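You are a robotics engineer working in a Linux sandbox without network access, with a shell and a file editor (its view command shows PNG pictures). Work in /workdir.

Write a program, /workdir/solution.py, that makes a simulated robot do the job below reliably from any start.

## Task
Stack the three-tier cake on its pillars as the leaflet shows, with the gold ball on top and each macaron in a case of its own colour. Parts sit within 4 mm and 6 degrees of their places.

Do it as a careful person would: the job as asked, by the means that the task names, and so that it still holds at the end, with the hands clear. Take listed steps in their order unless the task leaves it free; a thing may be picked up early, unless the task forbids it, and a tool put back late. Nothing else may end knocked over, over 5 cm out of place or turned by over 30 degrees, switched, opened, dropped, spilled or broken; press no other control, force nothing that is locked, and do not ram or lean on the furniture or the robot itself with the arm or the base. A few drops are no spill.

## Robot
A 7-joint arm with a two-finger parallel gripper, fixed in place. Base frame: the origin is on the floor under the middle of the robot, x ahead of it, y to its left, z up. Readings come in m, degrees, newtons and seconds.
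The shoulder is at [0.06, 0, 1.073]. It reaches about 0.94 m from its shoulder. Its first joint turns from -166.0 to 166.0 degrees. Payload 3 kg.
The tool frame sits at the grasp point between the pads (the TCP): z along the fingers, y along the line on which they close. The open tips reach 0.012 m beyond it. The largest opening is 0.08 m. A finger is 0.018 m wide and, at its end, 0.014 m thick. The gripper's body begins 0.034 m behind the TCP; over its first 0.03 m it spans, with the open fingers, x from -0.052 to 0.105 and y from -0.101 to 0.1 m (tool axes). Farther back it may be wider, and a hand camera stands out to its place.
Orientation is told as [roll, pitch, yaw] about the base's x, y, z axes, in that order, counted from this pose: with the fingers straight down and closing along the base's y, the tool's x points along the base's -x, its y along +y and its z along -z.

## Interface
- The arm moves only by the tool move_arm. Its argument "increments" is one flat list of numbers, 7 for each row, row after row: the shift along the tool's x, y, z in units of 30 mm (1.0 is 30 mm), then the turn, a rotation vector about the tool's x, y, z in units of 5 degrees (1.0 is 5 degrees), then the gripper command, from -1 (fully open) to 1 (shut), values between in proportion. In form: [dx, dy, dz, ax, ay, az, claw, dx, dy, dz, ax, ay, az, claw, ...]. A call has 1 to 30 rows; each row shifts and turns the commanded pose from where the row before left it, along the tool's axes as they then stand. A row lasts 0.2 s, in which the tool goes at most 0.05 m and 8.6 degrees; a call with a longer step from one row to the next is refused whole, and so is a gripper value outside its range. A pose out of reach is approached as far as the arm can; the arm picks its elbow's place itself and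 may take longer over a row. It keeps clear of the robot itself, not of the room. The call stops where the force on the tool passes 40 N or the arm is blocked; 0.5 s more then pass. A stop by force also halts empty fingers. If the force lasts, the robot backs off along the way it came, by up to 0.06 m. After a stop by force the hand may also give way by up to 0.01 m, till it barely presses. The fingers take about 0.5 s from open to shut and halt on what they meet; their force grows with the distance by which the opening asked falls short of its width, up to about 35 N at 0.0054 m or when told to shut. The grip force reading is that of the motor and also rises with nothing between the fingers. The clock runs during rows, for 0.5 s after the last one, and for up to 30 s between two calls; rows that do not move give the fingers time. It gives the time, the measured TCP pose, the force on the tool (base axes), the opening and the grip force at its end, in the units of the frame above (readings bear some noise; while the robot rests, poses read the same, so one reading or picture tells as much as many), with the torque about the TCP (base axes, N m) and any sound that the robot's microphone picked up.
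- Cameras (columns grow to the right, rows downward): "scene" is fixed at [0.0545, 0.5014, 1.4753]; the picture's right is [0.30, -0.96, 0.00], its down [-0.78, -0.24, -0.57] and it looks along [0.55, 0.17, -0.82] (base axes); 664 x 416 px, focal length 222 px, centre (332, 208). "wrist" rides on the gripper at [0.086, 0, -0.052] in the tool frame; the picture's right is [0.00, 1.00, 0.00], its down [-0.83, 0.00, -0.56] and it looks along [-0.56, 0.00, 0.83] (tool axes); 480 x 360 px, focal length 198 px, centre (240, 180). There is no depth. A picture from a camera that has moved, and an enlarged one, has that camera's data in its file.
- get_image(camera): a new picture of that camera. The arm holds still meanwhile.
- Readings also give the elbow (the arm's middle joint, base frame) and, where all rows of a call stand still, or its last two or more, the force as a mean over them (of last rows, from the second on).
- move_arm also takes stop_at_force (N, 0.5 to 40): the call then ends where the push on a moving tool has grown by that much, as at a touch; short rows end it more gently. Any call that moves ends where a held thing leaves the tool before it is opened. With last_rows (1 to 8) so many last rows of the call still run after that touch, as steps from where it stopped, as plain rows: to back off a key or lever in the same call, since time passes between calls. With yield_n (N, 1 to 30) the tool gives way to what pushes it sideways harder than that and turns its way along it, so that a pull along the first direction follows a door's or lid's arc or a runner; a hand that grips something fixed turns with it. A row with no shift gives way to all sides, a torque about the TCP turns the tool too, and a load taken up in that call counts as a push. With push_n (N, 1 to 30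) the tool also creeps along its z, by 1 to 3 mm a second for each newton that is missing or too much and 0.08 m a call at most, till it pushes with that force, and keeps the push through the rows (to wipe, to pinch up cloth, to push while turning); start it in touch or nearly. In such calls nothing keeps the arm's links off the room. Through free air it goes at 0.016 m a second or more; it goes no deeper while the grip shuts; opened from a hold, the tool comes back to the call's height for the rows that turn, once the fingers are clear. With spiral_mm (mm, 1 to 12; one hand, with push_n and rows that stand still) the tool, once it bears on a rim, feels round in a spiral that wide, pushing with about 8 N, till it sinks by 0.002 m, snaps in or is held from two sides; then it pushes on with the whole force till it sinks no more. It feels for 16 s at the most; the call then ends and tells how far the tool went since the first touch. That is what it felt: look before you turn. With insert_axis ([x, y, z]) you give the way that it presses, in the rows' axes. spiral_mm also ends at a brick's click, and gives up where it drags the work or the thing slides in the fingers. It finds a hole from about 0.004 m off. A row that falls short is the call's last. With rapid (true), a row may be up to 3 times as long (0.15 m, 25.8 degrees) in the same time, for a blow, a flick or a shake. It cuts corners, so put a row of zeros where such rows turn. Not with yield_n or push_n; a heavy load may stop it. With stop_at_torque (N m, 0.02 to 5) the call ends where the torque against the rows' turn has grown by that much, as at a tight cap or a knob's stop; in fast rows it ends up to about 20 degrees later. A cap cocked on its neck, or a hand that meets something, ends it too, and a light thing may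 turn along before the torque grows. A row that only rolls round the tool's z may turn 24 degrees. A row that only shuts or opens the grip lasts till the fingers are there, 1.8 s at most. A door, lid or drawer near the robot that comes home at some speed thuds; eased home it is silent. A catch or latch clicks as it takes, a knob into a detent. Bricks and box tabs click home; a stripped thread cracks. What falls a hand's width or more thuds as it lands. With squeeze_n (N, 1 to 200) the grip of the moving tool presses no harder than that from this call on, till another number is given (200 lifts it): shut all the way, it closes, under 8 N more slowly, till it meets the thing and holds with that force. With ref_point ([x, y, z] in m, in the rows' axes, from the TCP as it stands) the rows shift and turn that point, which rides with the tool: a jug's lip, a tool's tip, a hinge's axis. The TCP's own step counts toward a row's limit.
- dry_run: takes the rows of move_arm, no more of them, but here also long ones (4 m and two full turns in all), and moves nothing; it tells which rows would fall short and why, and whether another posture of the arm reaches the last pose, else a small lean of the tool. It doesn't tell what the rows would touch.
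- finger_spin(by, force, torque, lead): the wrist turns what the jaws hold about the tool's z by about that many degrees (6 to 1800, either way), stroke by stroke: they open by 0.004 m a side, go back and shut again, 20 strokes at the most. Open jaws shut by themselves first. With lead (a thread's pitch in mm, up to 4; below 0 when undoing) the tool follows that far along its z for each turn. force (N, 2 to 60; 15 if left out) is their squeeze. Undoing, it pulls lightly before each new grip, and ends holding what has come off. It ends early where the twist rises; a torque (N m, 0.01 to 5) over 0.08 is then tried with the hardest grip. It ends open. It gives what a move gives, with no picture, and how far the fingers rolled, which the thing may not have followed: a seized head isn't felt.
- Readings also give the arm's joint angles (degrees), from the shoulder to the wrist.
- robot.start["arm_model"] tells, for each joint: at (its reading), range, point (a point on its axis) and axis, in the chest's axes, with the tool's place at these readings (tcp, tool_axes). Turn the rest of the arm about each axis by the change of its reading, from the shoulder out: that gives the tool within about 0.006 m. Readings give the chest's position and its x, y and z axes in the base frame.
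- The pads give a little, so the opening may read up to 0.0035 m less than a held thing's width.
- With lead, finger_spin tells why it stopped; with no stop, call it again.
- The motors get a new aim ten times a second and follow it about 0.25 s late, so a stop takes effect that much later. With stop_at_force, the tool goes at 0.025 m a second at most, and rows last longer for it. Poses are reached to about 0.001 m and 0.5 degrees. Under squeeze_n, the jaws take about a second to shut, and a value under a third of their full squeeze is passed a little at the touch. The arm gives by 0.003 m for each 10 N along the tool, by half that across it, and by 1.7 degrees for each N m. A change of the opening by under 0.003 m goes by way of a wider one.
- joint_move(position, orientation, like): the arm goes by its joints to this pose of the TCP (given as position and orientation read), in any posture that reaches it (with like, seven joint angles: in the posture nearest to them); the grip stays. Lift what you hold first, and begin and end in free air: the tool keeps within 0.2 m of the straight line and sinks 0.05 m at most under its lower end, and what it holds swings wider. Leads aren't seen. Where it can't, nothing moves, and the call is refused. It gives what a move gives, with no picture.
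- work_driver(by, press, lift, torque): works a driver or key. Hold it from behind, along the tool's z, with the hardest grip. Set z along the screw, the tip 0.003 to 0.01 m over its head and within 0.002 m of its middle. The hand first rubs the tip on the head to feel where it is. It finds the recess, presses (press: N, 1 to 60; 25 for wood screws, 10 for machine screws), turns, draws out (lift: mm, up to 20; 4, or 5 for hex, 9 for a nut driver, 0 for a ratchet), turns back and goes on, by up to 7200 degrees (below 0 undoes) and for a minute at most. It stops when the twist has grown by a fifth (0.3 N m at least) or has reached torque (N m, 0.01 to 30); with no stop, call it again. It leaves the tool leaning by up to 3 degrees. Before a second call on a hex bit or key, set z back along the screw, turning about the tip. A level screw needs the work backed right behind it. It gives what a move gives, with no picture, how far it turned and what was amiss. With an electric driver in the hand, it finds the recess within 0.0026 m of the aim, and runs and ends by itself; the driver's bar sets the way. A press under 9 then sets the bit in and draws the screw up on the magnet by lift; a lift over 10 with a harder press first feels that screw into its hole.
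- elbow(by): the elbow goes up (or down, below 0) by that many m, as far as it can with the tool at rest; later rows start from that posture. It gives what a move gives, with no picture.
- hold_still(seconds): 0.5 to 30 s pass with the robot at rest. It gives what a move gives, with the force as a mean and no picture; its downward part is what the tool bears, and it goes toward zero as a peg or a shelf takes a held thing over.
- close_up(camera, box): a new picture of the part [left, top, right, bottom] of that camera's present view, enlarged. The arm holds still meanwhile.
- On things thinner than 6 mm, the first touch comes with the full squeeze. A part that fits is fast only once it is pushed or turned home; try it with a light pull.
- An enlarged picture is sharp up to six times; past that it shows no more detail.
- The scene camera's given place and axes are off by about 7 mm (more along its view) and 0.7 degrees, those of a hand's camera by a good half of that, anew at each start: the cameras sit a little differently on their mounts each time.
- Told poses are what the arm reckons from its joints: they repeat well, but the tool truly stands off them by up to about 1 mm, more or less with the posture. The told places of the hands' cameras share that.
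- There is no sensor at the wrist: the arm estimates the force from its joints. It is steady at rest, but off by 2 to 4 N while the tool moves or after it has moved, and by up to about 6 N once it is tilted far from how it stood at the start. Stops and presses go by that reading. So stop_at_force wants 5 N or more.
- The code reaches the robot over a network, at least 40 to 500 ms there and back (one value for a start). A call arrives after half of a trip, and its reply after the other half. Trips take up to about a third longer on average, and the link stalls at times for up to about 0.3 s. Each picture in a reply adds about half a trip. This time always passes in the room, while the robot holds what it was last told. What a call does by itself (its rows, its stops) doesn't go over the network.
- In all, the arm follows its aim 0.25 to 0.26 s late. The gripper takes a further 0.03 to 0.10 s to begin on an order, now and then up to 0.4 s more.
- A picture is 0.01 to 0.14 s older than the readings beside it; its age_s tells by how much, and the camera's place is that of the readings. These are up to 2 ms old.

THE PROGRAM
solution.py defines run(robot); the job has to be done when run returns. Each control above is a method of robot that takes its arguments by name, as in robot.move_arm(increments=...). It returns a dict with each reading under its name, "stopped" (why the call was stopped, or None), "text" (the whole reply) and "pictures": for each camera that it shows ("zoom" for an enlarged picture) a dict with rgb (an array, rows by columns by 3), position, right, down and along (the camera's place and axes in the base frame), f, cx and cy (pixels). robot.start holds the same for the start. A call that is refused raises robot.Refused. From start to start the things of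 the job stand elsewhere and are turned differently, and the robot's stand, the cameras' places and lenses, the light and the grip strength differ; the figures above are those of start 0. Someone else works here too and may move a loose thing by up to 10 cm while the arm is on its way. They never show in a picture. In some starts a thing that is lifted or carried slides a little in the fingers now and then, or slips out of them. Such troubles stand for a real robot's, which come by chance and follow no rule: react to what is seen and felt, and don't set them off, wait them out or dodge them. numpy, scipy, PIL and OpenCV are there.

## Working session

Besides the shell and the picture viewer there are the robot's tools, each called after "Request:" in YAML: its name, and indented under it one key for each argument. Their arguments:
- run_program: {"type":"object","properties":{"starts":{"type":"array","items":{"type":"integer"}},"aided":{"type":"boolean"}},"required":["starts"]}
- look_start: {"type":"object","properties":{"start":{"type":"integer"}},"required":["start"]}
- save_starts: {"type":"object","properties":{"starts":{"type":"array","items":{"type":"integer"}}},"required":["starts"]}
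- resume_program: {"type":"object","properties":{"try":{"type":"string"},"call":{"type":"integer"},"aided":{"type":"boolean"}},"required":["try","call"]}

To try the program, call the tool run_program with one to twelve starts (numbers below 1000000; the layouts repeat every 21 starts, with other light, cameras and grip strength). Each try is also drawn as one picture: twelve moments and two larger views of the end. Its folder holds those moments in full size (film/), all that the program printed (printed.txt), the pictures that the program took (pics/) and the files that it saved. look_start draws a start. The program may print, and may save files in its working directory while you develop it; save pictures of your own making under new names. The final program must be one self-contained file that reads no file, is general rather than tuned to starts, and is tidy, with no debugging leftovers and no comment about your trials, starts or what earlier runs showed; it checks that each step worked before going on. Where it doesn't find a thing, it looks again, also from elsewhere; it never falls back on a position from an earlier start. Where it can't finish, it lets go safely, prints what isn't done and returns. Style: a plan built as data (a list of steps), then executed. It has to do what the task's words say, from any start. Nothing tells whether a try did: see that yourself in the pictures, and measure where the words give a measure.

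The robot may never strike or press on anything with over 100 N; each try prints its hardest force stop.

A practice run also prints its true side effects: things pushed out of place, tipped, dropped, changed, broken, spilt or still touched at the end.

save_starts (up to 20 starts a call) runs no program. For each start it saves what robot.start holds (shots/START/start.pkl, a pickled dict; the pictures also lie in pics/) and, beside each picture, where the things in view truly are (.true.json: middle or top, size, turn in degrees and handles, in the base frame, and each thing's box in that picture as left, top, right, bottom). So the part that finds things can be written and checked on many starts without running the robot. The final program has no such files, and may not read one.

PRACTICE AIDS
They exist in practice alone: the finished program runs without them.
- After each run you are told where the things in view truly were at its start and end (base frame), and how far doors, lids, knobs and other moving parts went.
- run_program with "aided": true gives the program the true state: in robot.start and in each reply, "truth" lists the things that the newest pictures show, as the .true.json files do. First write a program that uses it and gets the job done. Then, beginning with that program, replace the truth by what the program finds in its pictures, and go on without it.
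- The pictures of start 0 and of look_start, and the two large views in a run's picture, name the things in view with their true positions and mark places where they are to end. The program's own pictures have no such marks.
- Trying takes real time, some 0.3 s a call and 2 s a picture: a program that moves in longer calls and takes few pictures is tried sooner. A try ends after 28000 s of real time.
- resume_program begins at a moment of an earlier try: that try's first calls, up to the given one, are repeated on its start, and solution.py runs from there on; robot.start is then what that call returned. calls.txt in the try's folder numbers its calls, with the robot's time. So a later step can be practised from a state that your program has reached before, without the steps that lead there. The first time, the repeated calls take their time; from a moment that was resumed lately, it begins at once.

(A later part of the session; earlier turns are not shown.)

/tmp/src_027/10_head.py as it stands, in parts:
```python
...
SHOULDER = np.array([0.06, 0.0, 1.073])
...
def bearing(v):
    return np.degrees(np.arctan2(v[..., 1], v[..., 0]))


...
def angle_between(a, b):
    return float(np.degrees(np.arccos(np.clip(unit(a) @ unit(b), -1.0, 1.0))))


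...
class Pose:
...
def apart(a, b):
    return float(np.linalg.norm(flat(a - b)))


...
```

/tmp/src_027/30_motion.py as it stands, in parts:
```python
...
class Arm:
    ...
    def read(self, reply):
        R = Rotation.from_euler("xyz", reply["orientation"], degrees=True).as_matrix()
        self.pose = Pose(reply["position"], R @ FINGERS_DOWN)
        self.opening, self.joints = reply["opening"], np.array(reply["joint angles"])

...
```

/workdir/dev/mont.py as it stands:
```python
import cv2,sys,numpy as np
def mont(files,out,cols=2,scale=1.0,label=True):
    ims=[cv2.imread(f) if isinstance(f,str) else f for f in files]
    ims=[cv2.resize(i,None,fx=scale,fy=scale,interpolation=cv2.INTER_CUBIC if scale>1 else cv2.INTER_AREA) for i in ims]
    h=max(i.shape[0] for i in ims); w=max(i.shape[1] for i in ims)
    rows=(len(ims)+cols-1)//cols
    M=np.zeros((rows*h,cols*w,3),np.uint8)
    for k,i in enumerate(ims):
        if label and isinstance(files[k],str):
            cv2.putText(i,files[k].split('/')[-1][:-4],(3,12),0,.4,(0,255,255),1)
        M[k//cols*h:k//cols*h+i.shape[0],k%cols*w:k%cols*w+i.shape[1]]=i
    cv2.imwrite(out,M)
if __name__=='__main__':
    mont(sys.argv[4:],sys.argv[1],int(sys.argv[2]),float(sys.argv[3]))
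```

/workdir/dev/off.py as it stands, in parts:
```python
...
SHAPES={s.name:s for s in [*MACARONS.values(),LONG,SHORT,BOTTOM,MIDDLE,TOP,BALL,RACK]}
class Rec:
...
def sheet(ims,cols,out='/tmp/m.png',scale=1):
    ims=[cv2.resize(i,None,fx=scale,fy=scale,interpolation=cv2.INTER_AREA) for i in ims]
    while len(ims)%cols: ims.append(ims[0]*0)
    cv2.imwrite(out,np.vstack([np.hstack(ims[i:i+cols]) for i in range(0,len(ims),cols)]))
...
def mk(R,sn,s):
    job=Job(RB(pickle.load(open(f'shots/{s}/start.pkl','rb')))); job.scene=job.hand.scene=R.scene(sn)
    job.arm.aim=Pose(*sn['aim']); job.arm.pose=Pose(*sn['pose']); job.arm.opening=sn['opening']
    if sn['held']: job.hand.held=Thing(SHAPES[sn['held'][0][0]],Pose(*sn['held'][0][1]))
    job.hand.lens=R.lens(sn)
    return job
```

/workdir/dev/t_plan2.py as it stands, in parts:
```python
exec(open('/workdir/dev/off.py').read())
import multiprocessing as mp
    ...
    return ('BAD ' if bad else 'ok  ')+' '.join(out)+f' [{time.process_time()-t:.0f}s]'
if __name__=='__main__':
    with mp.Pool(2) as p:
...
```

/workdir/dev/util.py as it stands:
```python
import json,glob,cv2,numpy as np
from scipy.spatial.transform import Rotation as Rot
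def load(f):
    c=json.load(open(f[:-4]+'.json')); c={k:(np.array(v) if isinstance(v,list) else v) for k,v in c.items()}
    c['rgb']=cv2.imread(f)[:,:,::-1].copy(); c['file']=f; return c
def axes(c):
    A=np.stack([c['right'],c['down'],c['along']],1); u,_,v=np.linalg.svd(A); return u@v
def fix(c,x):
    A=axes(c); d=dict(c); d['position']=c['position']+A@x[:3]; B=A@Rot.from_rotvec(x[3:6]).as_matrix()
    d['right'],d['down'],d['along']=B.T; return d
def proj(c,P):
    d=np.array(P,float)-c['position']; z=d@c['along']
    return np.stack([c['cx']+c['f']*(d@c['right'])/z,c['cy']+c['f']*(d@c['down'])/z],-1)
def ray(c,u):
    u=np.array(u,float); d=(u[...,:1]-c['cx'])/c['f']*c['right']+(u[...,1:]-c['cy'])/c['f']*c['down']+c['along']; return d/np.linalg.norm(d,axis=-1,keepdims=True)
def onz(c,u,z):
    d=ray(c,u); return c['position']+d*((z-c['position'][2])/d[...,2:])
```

```bash
cd /workdir; echo 18; head -1 runs/027_start18/log.txt | cut -c1-300; grep -A24 '== gold ball into the top tier 0' runs/027_start18/log.txt | cut -c1-200; echo 19; head -1 runs/027_start19/log.txt| cut -c1-300; grep -A8 '== pink macaron into case 6 0' runs/027_start19/log.txt | cut -c1-200; echo 17; head -1 runs/027_start17/log.txt| cut -c1-300; grep -A75 '== pink macaron into case 3 0' runs/027_start17/log.txt | cut -c1-200
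```

```text
18
[50 p16] survey cake [362.  474.6 741.4] yaw 89.8 lean 0.0 at [  8.2 199.2   0. ] mount [-3.   3.9 -2.6] loose ['gold', 'midd', 'pink', 'pink', 'teal', 'teal', 'top ', 'yell', 'yell'] racked 9 fixtures 1 (26.3)
[670 p168] == gold ball into the top tier 0
[674 p170] remeasure gold ball True [1.0, 1.0] no truth (0.1)
[674 p170] choose_grips 0  (0.1)
[674 p170] choose_grips 6 [703.1 535.3 761.5] r 0.84 q [ 38.  47.  31. 100.] lean 35 (1.2)
[677 p170] swing False [ 62.  75. -46.  60.  91.  52.  94.] -> [ 62.  75. -46.  60.  91.  52.  94.] z 0.81
[680 p171] remeasure gold ball True [1.0, 0.99] no truth (0.1)
[684 p171] grasp [702.2 535.8 761.9] r 0.84 q [38. 47. 30. 99.] lean 35 real q [37.5, 71.1, 1.7, 58.5, 43.9, 29.1, 101.0] open 30.8 (0.7)
[687 p172] measure_held [0.83, 0.98] open 30.8 g17.8 in hand [-0.2  0.5  5.3] axis [77.6 -0.9] no truth (0.1)
[692 p173] measure_held [1.0, 0.78] open 30.3 g16.9 in hand [ 0.2 -0.6  3.7] axis [77.4 -0.5] no truth (0.1)
[695 p173] lower True off [ 0.8  0.8 -0.7] hand [112.4 594.6 760.4] r 0.60 q [ 85.  -3.  28. -91.] lean 2 (0.0)
[700 p173] put_down gold ball [-253.1  107.8   15.3] (1.0)
[704 p175] remeasure gold ball False [0.85, 0.85] no truth (0.1)
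[710 p177] examine gold ball True 0.92 at [-256.5  110.6   16. ] no truth (4.5)
[710 p177] choose_grips 0  (0.1)
[710 p177] choose_grips 6 [113.3 599.6 762.3] r 0.60 q [  84.   21.   32. -113.] lean 11 (1.3)
[714 p178] remeasure gold ball True [0.86, 0.9] no truth (0.1)
[718 p178] grasp [113.9 599.2 762.3] r 0.60 q [  84.   20.   33. -113.] lean 11 real q [66.9, 40.4, 16.3, 112.1, 0.1, 31.1, -99.7] open 30.6 (0.2)
[721 p179] measure_held [1.0, 0.99] open 30.6 g19.1 in hand [ 1.  -0.6  6.1] axis [76.9  0.2] no truth (0.1)
[724 p180] measure_held [0.75, 1.0] open 30.6 g19.1 in hand [ 0.5 -0.8  7.2] axis [64.8  0.2] no truth (0.1)
[727 p180] lower True off [-0.7 -0.3 -1.9] hand [112.2 593.5 762.5] r 0.60 q [  84.   21.   33. -115.] lean 11 (0.0)
[732 p180] put_down gold ball [-253.5  106.2   14. ] (0.3)
[737 p182] remeasure gold ball True [0.86, 0.85] no truth (0.1)
[737 p182] choose_grips 4 [114.1 594.9 761.1] r 0.60 q [75. 44. 61. 39.] lean 41 (0.1)
[741 p183] remeasure gold ball False [0.72, 0.56] no truth (0.1)
[741 p183] reach_for TROUBLE Trouble it is no longer where it was
19
[52 p16] survey cake [430.9 402.2 741.1] yaw 89.7 lean 0.0 at [ -8.5 198.9   0. ] mount [2.  2.  0.7] loose ['gold', 'midd', 'pink', 'pink', 'teal', 'teal', 'top ', 'yell', 'yell'] racked 9 fixtures 1 (30.8)
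[213 p56] == pink macaron into case 6 0
[218 p58] remeasure pink macaron True [1.0, 1.0] no truth (0.1)
[218 p58] choose_grips 0  (0.1)
[218 p58] choose_grips 0  (1.5)
[218 p58] reach_for TROUBLE Trouble the fingers have no room round it
[218 p58] grasp TROUBLE Trouble the fingers have no room round it
[218 p58] TROUBLE Trouble the fingers have no room round it 
[221 p58] == pink macaron into case 6 1
[225 p60] remeasure pink macaron True [1.0, 1.0] no truth (0.1)
17
[52 p16] survey cake [360.9 401.9 740.3] yaw 90.1 lean 0.0 at [-28.8 198.8   0. ] mount [ 0.9 -0.9  4.1] loose ['gold', 'midd', 'pink', 'pink', 'teal', 'teal', 'top ', 'yell', 'yell'] racked 9 fixtures 1 (26.1)
[117 p32] == pink macaron into case 3 0
[121 p34] remeasure pink macaron True [1.0, 1.0] no truth (0.1)
[121 p34] choose_grips 6 [396.5 157.1 767.1] r 0.37 q [25. -0. 33. -5.] lean 18 (0.1)
[125 p35] remeasure pink macaron True [1.0, 1.0] no truth (0.1)
[132 p36] measure_held [0.98, 0.99] open 40.3 g9.6 in hand [-3.9 -0.6  9.6] axis [32.3  1.1] no truth (0.1)
[134 p36]    stopped: stopped in row 8: the held thing left the tool; the commanded pose is now the measured one [3.3, -0.5, -0.3]
[134 p36]     ['heard: thud']
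[134 p36] travel TROUBLE Slipped it slipped from the fingers
[134 p36] TROUBLE Slipped it slipped from the fingers 
[137 p36] == pink macaron into case 3 1
[146 p39] strays pink macaron near [135.1  63.5   0. ] [] truth []
[155 p42] strays pink macaron near [271.2 150.    0. ] [array([34.6, 99.1, 21.6])] truth []
[161 p44] examine pink macaron False 0.73 at [34.6 99.1 21.6] no truth (1.6)
[171 p47] strays pink macaron near [-28.8 150.    0. ] [array([-85.1, 296.7,  24.3])] truth []
[177 p49] examine pink macaron True 0.86 at [-89.3 295.5  22.6] no truth (2.5)
[181 p51] remeasure pink macaron False [0.86, 0.85] no truth (0.1)
[187 p53] examine pink macaron True 0.87 at [-93.2 299.1  22.5] no truth (2.5)
[187 p53] choose_grips 6 [385.8 521.  772.9] r 0.61 q [ 64. -21.  78. -22.] lean 37 (0.1)
[191 p54] remeasure pink macaron True [0.73, 0.64] no truth (0.1)
[195 p54] grasp TROUBLE Trouble the fingers didn't close on it
[195 p54] TROUBLE Trouble the fingers didn't close on it 
[198 p54] == pink macaron into case 3 2
[210 p58] strays pink macaron near [-110.   302.4    0. ] [array([ 23.3, 102.3,  30. ]), array([-90.7, 291.6,  90.9]), array([-71.3, 313.6,  20.9])] truth []
[216 p60] examine pink macaron False 0.73 at [ 23.3 102.3  30. ] no truth (2.2)
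[222 p62] examine pink macaron False 0.65 at [-90.7 291.6  90.9] no truth (2.2)
[228 p64] examine pink macaron False 0.74 at [-71.3 313.6  20.9] no truth (2.3)
[238 p67] strays pink macaron near [-28.8 420.    0. ] [array([-70.3, 316.8,  29.4])] truth []
[244 p69] examine pink macaron False 0.79 at [-70.3 316.8  29.4] no truth (2.4)
[253 p72] strays pink macaron near [-28.8 150.    0. ] [array([-74.3, 303.2,  51.5])] truth []
[259 p74] examine pink macaron False 0.75 at [-74.3 303.2  51.5] no truth (2.9)
[268 p77] strays pink macaron near [-328.8  420.     0. ] [array([-82.1, 315.3,  26.3])] truth []
[274 p79] examine pink macaron False 0.81 at [-82.1 315.3  26.3] no truth (2.6)
[283 p82] strays pink macaron near [-328.8  150.     0. ] [array([-81.7, 309.9,  25.6]), array([-117.8,  268.5,   80.2])] truth []
[289 p84] examine pink macaron False 0.75 at [-81.7 309.9  25.6] no truth (1.8)
[295 p86] examine pink macaron False 0.7 at [-117.8  268.5   80.2] no truth (2.2)
[305 p89] strays pink macaron near [271.2 420.    0. ] [] truth []
[314 p92] strays pink macaron near [271.2 150.    0. ] [array([ 35.6, 102.5,  28.2])] truth []
[320 p94] examine pink macaron False 0.79 at [ 35.6 102.5  28.2] no truth (1.9)
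[330 p97] strays pink macaron near [571.2 150.    0. ] [] truth []
[334 p99] remeasure pink macaron True [1.0, 1.0] no truth (0.1)
[334 p99] choose_grips 6 [655.3  -1.8 763.8] r 0.60 q [-0. -0. 73.  0.] lean 29 (0.1)
[338 p100] remeasure pink macaron False [0.53, 0.05] no truth (0.1)
[338 p100] reach_for TROUBLE Trouble it is no longer where it was
[338 p100] grasp TROUBLE Trouble it is no longer where it was
[338 p100] TROUBLE Trouble it is no longer where it was 
[341 p100] == pink macaron into case 3 3
[350 p103] strays pink macaron near [464.4 121.6   0. ] [] truth []
[359 p106] strays pink macaron near [571.2 150.    0. ] [] truth []
[368 p109] strays pink macaron near [271.2 150.    0. ] [array([ 30.8, 105.5,  18.5])] truth []
[375 p111] examine pink macaron False 0.71 at [ 30.8 105.5  18.5] no truth (2.5)
[384 p114] strays pink macaron near [271.2 420.    0. ] [] truth []
[393 p117] strays pink macaron near [-28.8 150.    0. ] [] truth []
[402 p120] strays pink macaron near [-28.8 420.    0. ] [array([-72.6, 317.4,  28.6])] truth []
[408 p122] examine pink macaron False 0.82 at [-72.6 317.4  28.6] no truth (2.8)
[417 p125] strays pink macaron near [-328.8  150.     0. ] [array([-82.5, 309.5,  25.8])] truth []
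[423 p127] examine pink macaron False 0.77 at [-82.5 309.5  25.8] no truth (2.6)
[432 p130] strays pink macaron near [-328.8  420.     0. ] [array([-82.3, 314.8,  26.5])] truth []
[438 p132] examine pink macaron False 0.77 at [-82.3 314.8  26.5] no truth (2.6)
[443 p134] remeasure pink macaron True [1.0, 1.0] no truth (0.1)
[443 p134] choose_grips 6 [575.4 -42.  763.4] r 0.52 q [-5.  3. 48.  7.] lean 19 (0.1)
[447 p135] remeasure pink macaron True [1.0, 1.0] no truth (0.1)
[454 p136] measure_held [1.0, 0.97] open 40.3 g10.2 in hand [-2.5 -0.8 10.6] axis [19.5  0. ] no truth (0.1)
[459 p137] measure_held [1.0, 1.0] open 40.3 g10.6 in hand [-2.9  0.7 10.6] axis [19.9  0. ] no truth (0.1)
[464 p139] track TROUBLE Trouble the bottom tier isn't clear where it was
[464 p139] TROUBLE Trouble the bottom tier isn't clear where it was 
[466 p139] == pink macaron into case 3 4
[470 p140] measure_held [1.0, 1.0] open 40.0 g11.1 in hand [-1.   0.  11.2] axis [19.5  0.3] no truth (0.1)
[473 p140] lower True off [ 0.6 -0.5  0.2] hand [140.6 496.5 763.4] r 0.50 q [ 83. -10.  45. -14.] lean 19 (0.0)
[478 p140] put_down pink macaron [-249.   108.2   12.2] (0.5)
[489 p143] strays pink macaron near [-251.6  109.1    0. ] [array([14.7, 99.7, 50.8]), array([-73.8, 315.8,  15.9])] truth []
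[496 p145] examine pink macaron False 0.65 at [14.7 99.7 50.8] no truth (2.6)
[502 p147] examine pink macaron False 0.84 at [-73.8 315.8  15.9] no truth (2.7)
[511 p150] strays pink macaron near [-323.6  150.     0. ] [array([ 18.5, 101.6,  32.3]), array([-79.9, 315.5,  18.6])] truth []
[517 p152] examine pink macaron False 0.77 at [ 18.5 101.6  32.3] no truth (2.7)
[523 p154] examine pink macaron False 0.77 at [-79.9 315.5  18.6] no truth (2.8)
[533 p157] strays pink macaron near [-23.6 150.    0. ] [array([-71.7, 314.4,  16.9])] truth []
```

```bash
cd /workdir; export OMP_NUM_THREADS=1; cat > /tmp/v.py <<'EOF'
exec(open('/workdir/dev/off.py').read())
def pics(d,ns,cols=4,scale=.8):
    R=Rec(d); ims=[]
    for n in ns:
        im=cv2.imread(R.files[n]); im=cv2.resize(im,(480,360)); cv2.putText(im,str(n),(5,20),0,.7,(0,0,255),2); ims.append(im)
    sheet(ims,cols,scale=scale)
if __name__=='__main__': pics(sys.argv[1],[int(a) for a in sys.argv[2:]])
EOF
cp /tmp/v.py dev/v.py; python3 dev/v.py runs/027_start17 34 36 45 47 48 49 53 54 55 68 69 138; cp /tmp/m.png /tmp/m17.png; python3 dev/v.py runs/027_start19 12 13 57 58; cp /tmp/m.png /tmp/m19.png;  python3 dev/v.py runs/027_start18 170 173 175 177 180 181 182 183; cp /tmp/m.png /tmp/m18.png
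```

```text
(no output)
```

View /tmp/m17.png

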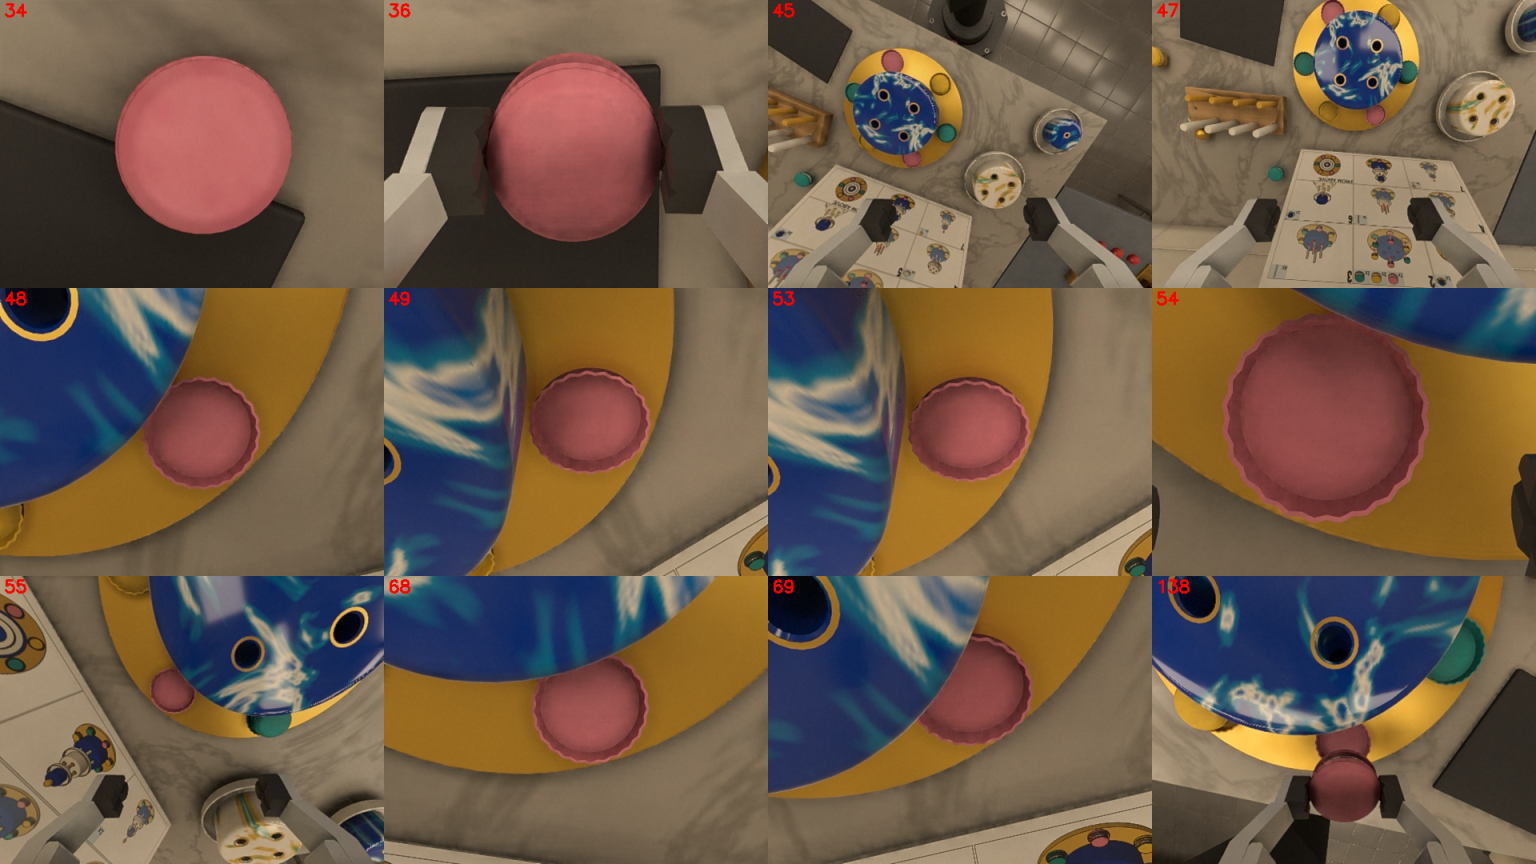

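View /tmp/m19.png

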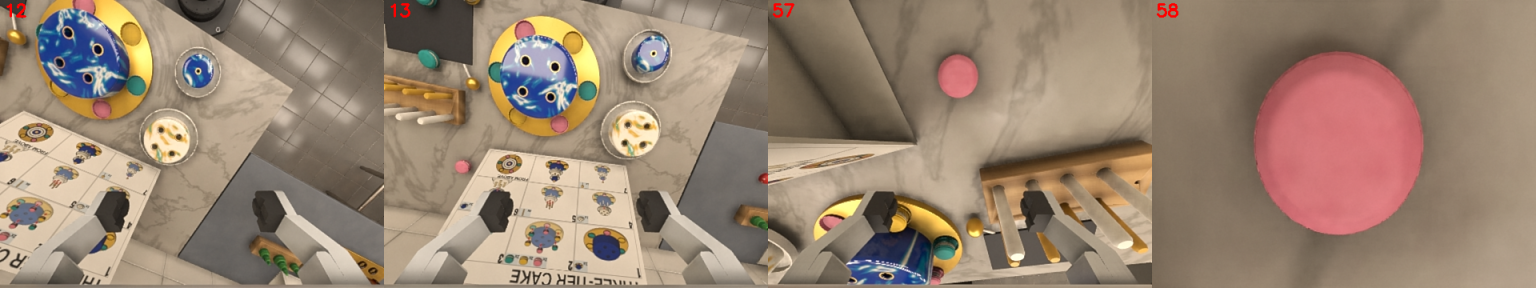

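View /tmp/m18.png

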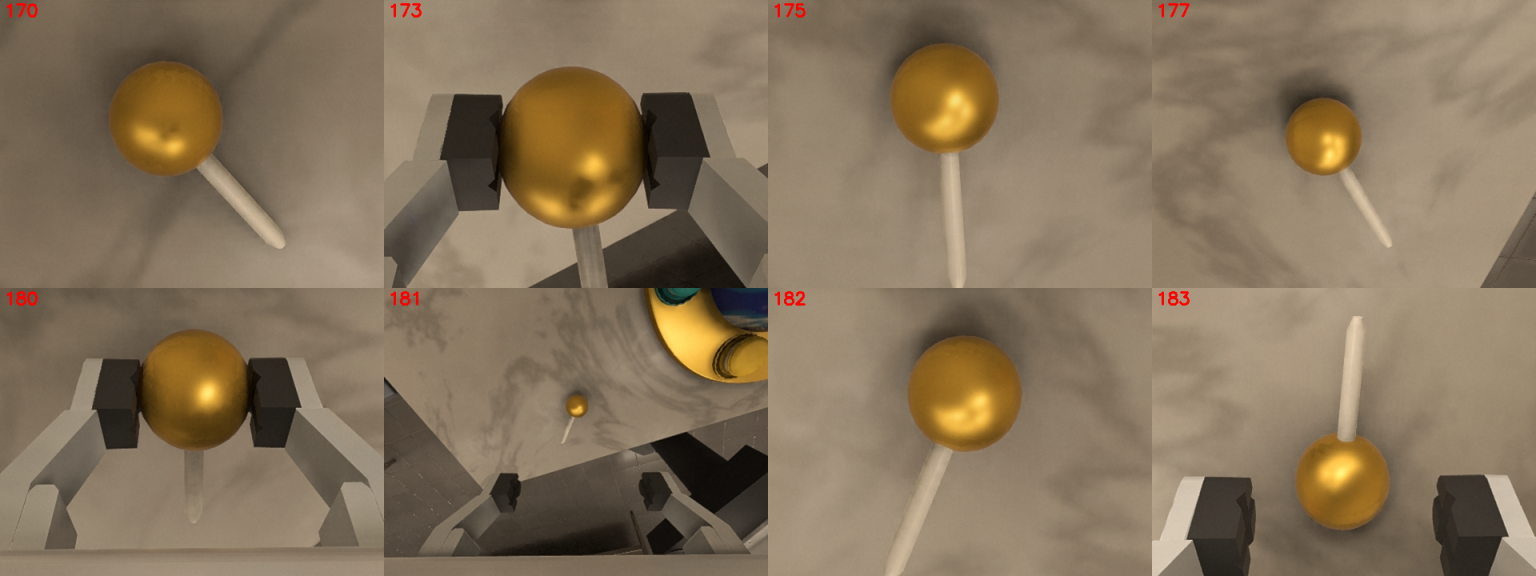

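```bash
cd /workdir; export OMP_NUM_THREADS=1; ls runs/027_start13 runs/027_start13/film; grep -n -B3 -A3 'stopped' runs/027_start13/calls.txt | cut -c1-200 | tail -12; cat > /tmp/a.py <<'EOF'
exec(open('/workdir/dev/off.py').read())
np.set_printoptions(precision=1,suppress=True)
R=Rec('runs/027_start18')
for it in R.items:
    if it['before']['n']>=670 and it['before']['n']<760 and it['name'] in('remeasure','examine','measure_held','put_down','grasp') :
        sn=it.get('after',it['before'])
        P=[Pose(*p) for n,p in sn['loose'] if n=='gold ball']
        H=[Pose(*sn['pose'])@Pose(*p) for n,p in sn['held'] or []]
        print(it['name'],sn['n'],sn['pic'],[(round(p.lean),round(float(bearing(p.axis)))) for p in P+H], [round(angle_between(p[1][:,2],-Z)) for n,p in sn['held'] or []])
R=Rec('runs/027_start19')
it=[i for i in R.items if i['name']=='choose_grips'][-1]; sn=it['before']; job=mk(R,sn,19 if os.path.exists('shots/19') else 0); sc=job.scene; F=sc.front.inverse
print([(t.shape.name,F(t.middle)*1e3,apart(t.middle,SHOULDER)) for t in sc.loose+sc.racked[:1]]); print(F(sc.fixtures[0].corners)*1e3); print(F(SHOULDER)*1e3)
EOF
sed -i '1i import os' /tmp/a.py; python3 /tmp/a.py; ls shots
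```

```text
runs/027_start13:
calls.txt
film
film.png
log.txt
pics
printed.txt
rec.pkl
solution.py

runs/027_start13/film:
00_0s.png
01_56s.png
02_113s.png
03_177s.png
04_280s.png
05_443s.png
06_620s.png
07_852s.png
08_1055s.png
09_1326s.png
10_1550s.png
11_1941s.png
remeasure 674 170 [(76, 82)] []
remeasure 680 171 [(76, 82)] []
grasp 684 171 [(76, 82)] [111]
measure_held 687 172 [(43, 85)] [78]
measure_held 692 173 [(76, 0)] [77]
put_down 700 173 [(76, 0)] []
remeasure 704 175 [(76, 0)] []
examine 710 177 [(113, -1)] []
remeasure 714 178 [(113, -1)] []
grasp 718 178 [(113, -1)] [102]
measure_held 721 179 [(114, -1)] [103]
measure_held 724 180 [(37, 0)] [65]
put_down 732 180 [(76, 0)] []
remeasure 737 182 [(76, 6)] []
remeasure 741 183 [(76, 6)] []
grasp 737 182 [(76, 6)] []
remeasure 749 185 [(65, -8)] []
remeasure 753 186 [(65, -8)] []
grasp 749 185 [(65, -8)] []
[('pink macaron', array([202.8, 489.5,  14.4]), 0.858080994761056), ('middle tier', array([-267.1,  282.8,   34. ]), 0.6906687001655691), ('top tier', array([-254.1,   94.6,   30. ]), 0.5176449079703646), ('gold ball', array([173.1, 236.7,  16. ]), 0.605463282665412), ('rack', array([314.4, 308.3,  30. ]), 0.7211751830324848)]
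[[-295.2  492.1  -59.9]
 [-288.8  388.3    0. ]
 [-305.3  656.5  226. ]
 [-298.9  552.8  285.9]
 [ 124.   517.9  -59.9]
 [ 130.4  414.1    0. ]
 [ 113.9  682.4  226. ]
 [ 120.3  578.6  285.9]]
[  14.9 -347.7  331.9]
0
1
2
3
4
5
6
7
8
9
```

View /workdir/runs/027_start17/film.png

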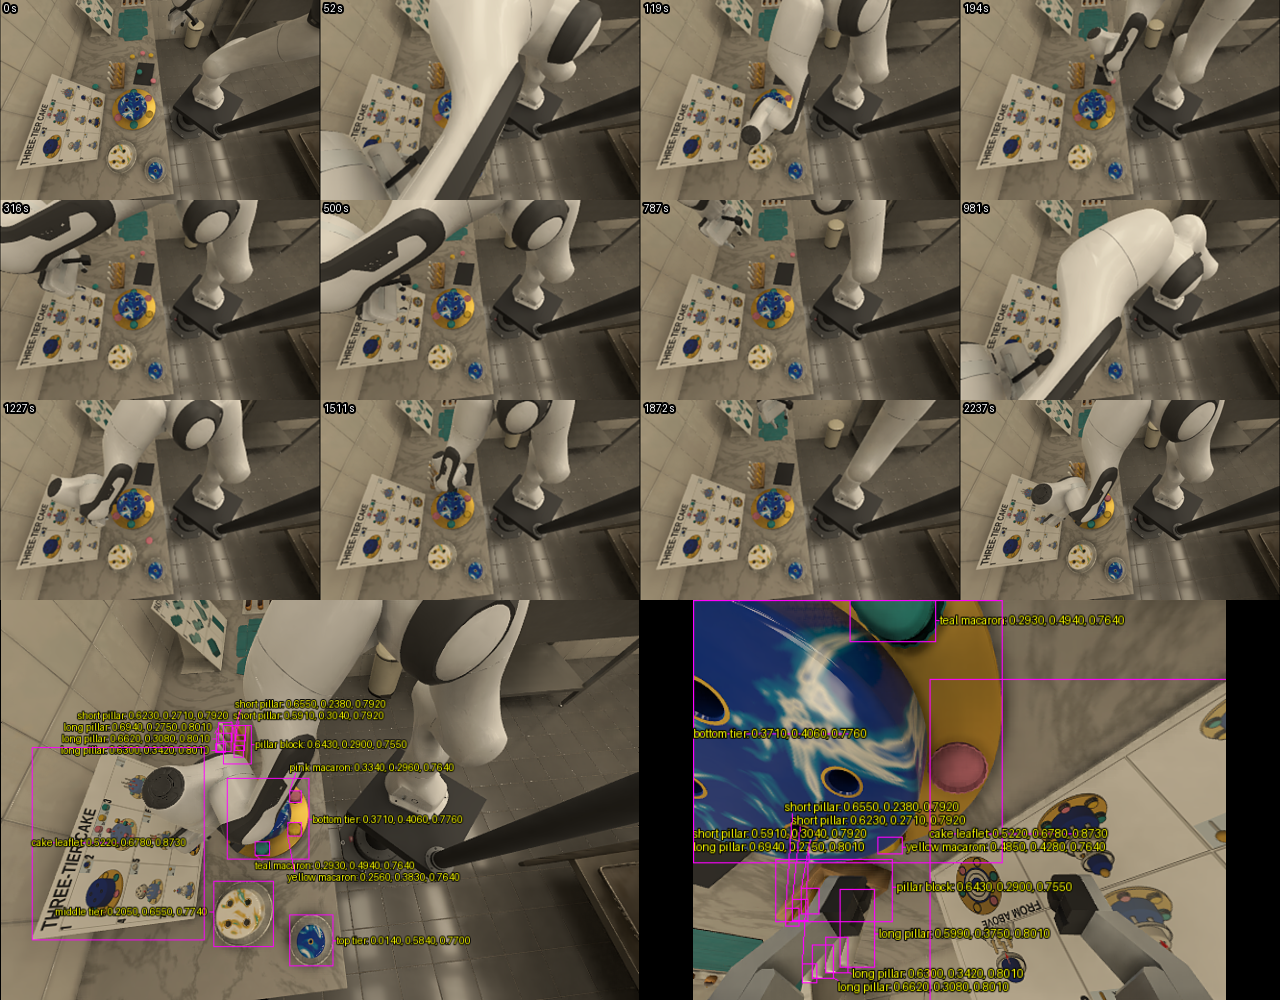

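```bash
cd /workdir; ls runs/027_start17/film; python3 - <<'EOF'
import cv2,glob,numpy as np
fs=sorted(glob.glob('runs/027_start17/film/*'))
a=[cv2.imread(fs[k]) for k in (0,3,6,10)]
print(a[0].shape)
cv2.imwrite('/tmp/m.png',np.vstack([np.hstack(a[:2]),np.hstack(a[2:])]))
EOF
cp /tmp/m.png /tmp/m1.png; python3 dev/v.py runs/027_start17 37 38 39 40 41 42 87 88 89 95 96 97; cp /tmp/m.png /tmp/m2.png; python3 dev/v.py runs/027_start13 189 192 193 194; cp /tmp/m.png /tmp/m3.png; grep -n 'move_arm' runs/027_start13/calls.txt | sed -n '1,3p' | cut -c1-200
```

```text
00_0s.png
01_52s.png
02_119s.png
03_194s.png
04_316s.png
05_500s.png
06_787s.png
07_981s.png
08_1227s.png
09_1511s.png
10_1872s.png
11_2237s.png
(400, 640, 3)
2:2 4.0 s move_arm
7:7 8.6 s move_arm
10:10 11.7 s move_arm
```

View /tmp/m1.png

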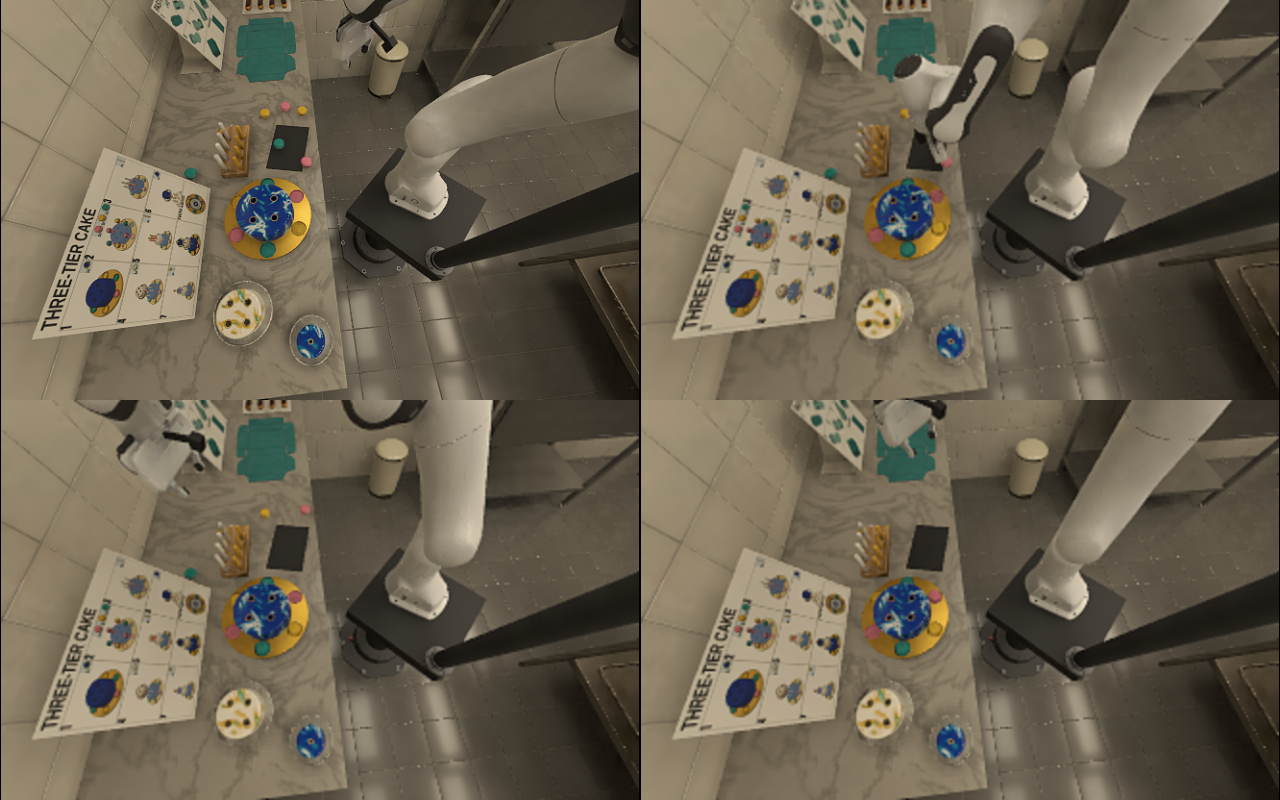

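View /tmp/m2.png

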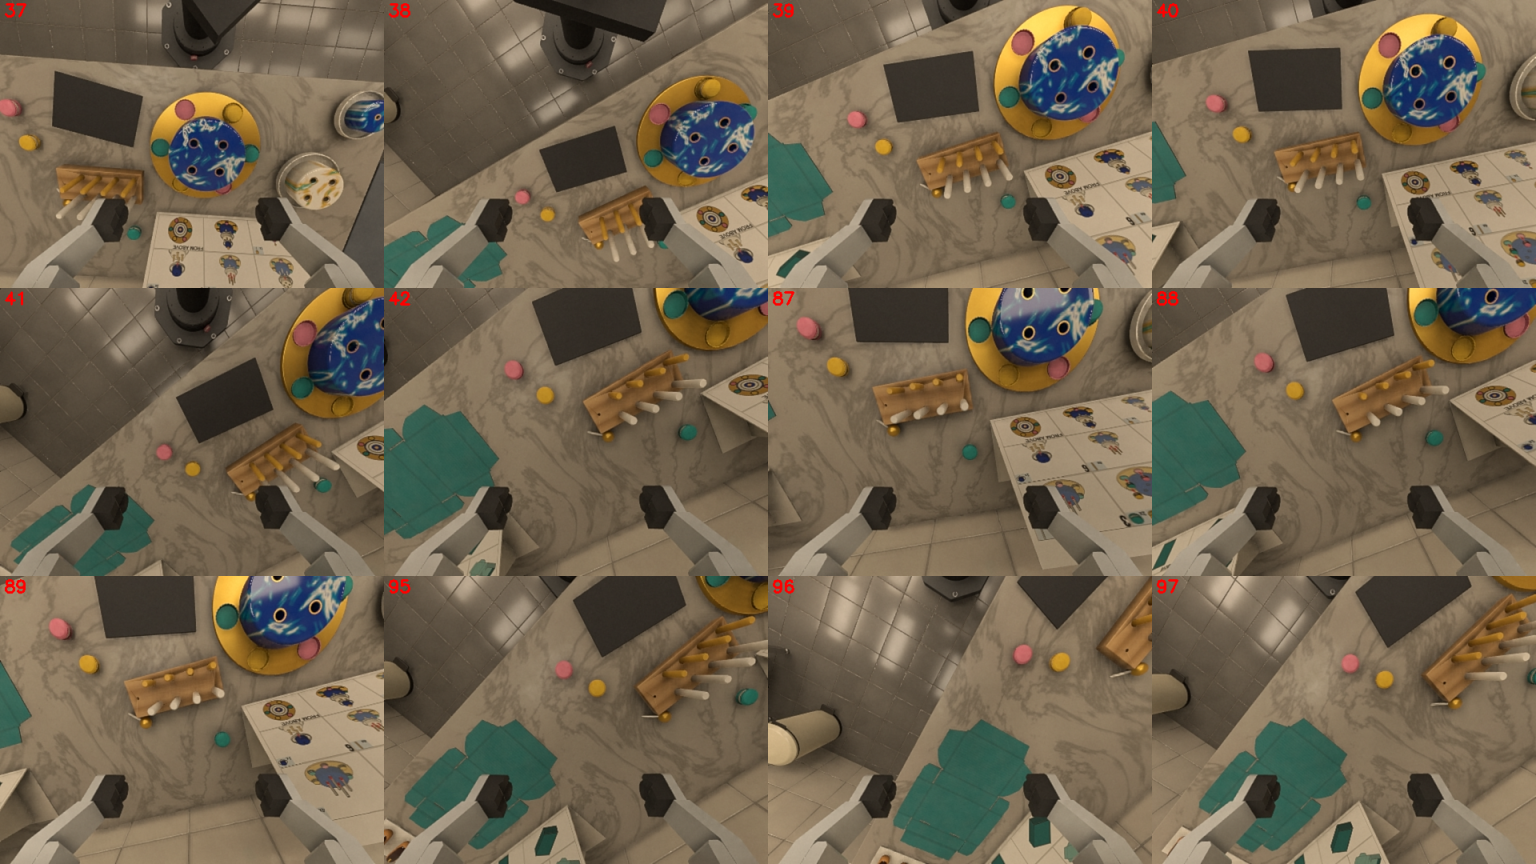

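```bash
cd /workdir; export OMP_NUM_THREADS=1; cat > /tmp/a.py <<'EOF'
import os
exec(open('/workdir/dev/off.py').read())
for d in sorted(glob.glob('runs/02[4-7]*')):
    if not os.path.exists(d+'/rec.pkl'): continue
    R=Rec(d); I=R.items
    for k,it in enumerate(I):
        if 'slipped' in it.get('trouble','') and it['before']['held'] and not (k and 'slipped' in I[k-1].get('trouble','')):
            sn=it['before']
            if not sn.get('front'): continue
            F=Pose(*sn['front']).inverse; name,p=sn['held'][0]; sh=SHAPES.get(name)
            if not sh: continue
            a=F((Pose(*sn['pose'])@Pose(*p))(sh.middle))
            nxt=next((j for j in I[k:] if j['before']['n']>sn['n'] and not j['before']['held']),None)
            got=next((j for j in I[k:] if j['name']=='grasp' and j['args'][0][1]==name),None)
            e=got and F(Pose(*got['args'][0][2])(sh.middle))
            print(d[5:],it['name'],name,'carry began',a*1e3,'next gripped at',e*1e3 if got else None, got and round(Pose(*got['args'][0][2]).lean))
EOF
python3 /tmp/a.py; sed -n '128,140p' runs/027_start17/calls.txt | cut -c1-200
```

```text
025_start43 travel short pillar carry began [372. 353.  97.] next gripped at [159. 256.  16.] 76
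026_start45 travel middle tier carry began [-427.   47.   79.] next gripped at [-440.   26.   34.] 0
026_start47 travel pink macaron carry began [493. 299.  58.] next gripped at [448. 547.  14.] 2
026_start63 travel top tier carry began [-154.   28.   75.] next gripped at None None
027_start10 travel middle tier carry began [-411.   79.   79.] next gripped at [-440.   28.   34.] 0
027_start13 travel teal macaron carry began [454.  91.  57.] next gripped at [433.  55.  13.] 1
027_start13 travel teal macaron carry began [433.  55.  56.] next gripped at [510. 234.  13.] 0
027_start13 travel teal macaron carry began [276.  95.  62.] next gripped at [236. 122.  18.] 1
027_start13 travel top tier carry began [-154.   42.   75.] next gripped at None None
027_start15 travel teal macaron carry began [270.  89.  63.] next gripped at [237.  98.  19.] 1
027_start17 travel pink macaron carry began [170.  52.  61.] next gripped at [-93. 299.  23.] 7
128 205.3 s move_arm
129 206.9 s move_arm
130 208.6 s move_arm
131 210.7 s move_arm
132 210.9 s close_up
133 211.5 s dry_run
134 213.8 s move_arm
135 214.9 s move_arm
136 217.3 s move_arm
137 218.7 s move_arm
138 218.9 s dry_run
139 221.8 s move_arm
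140 222.0 s get_image
```

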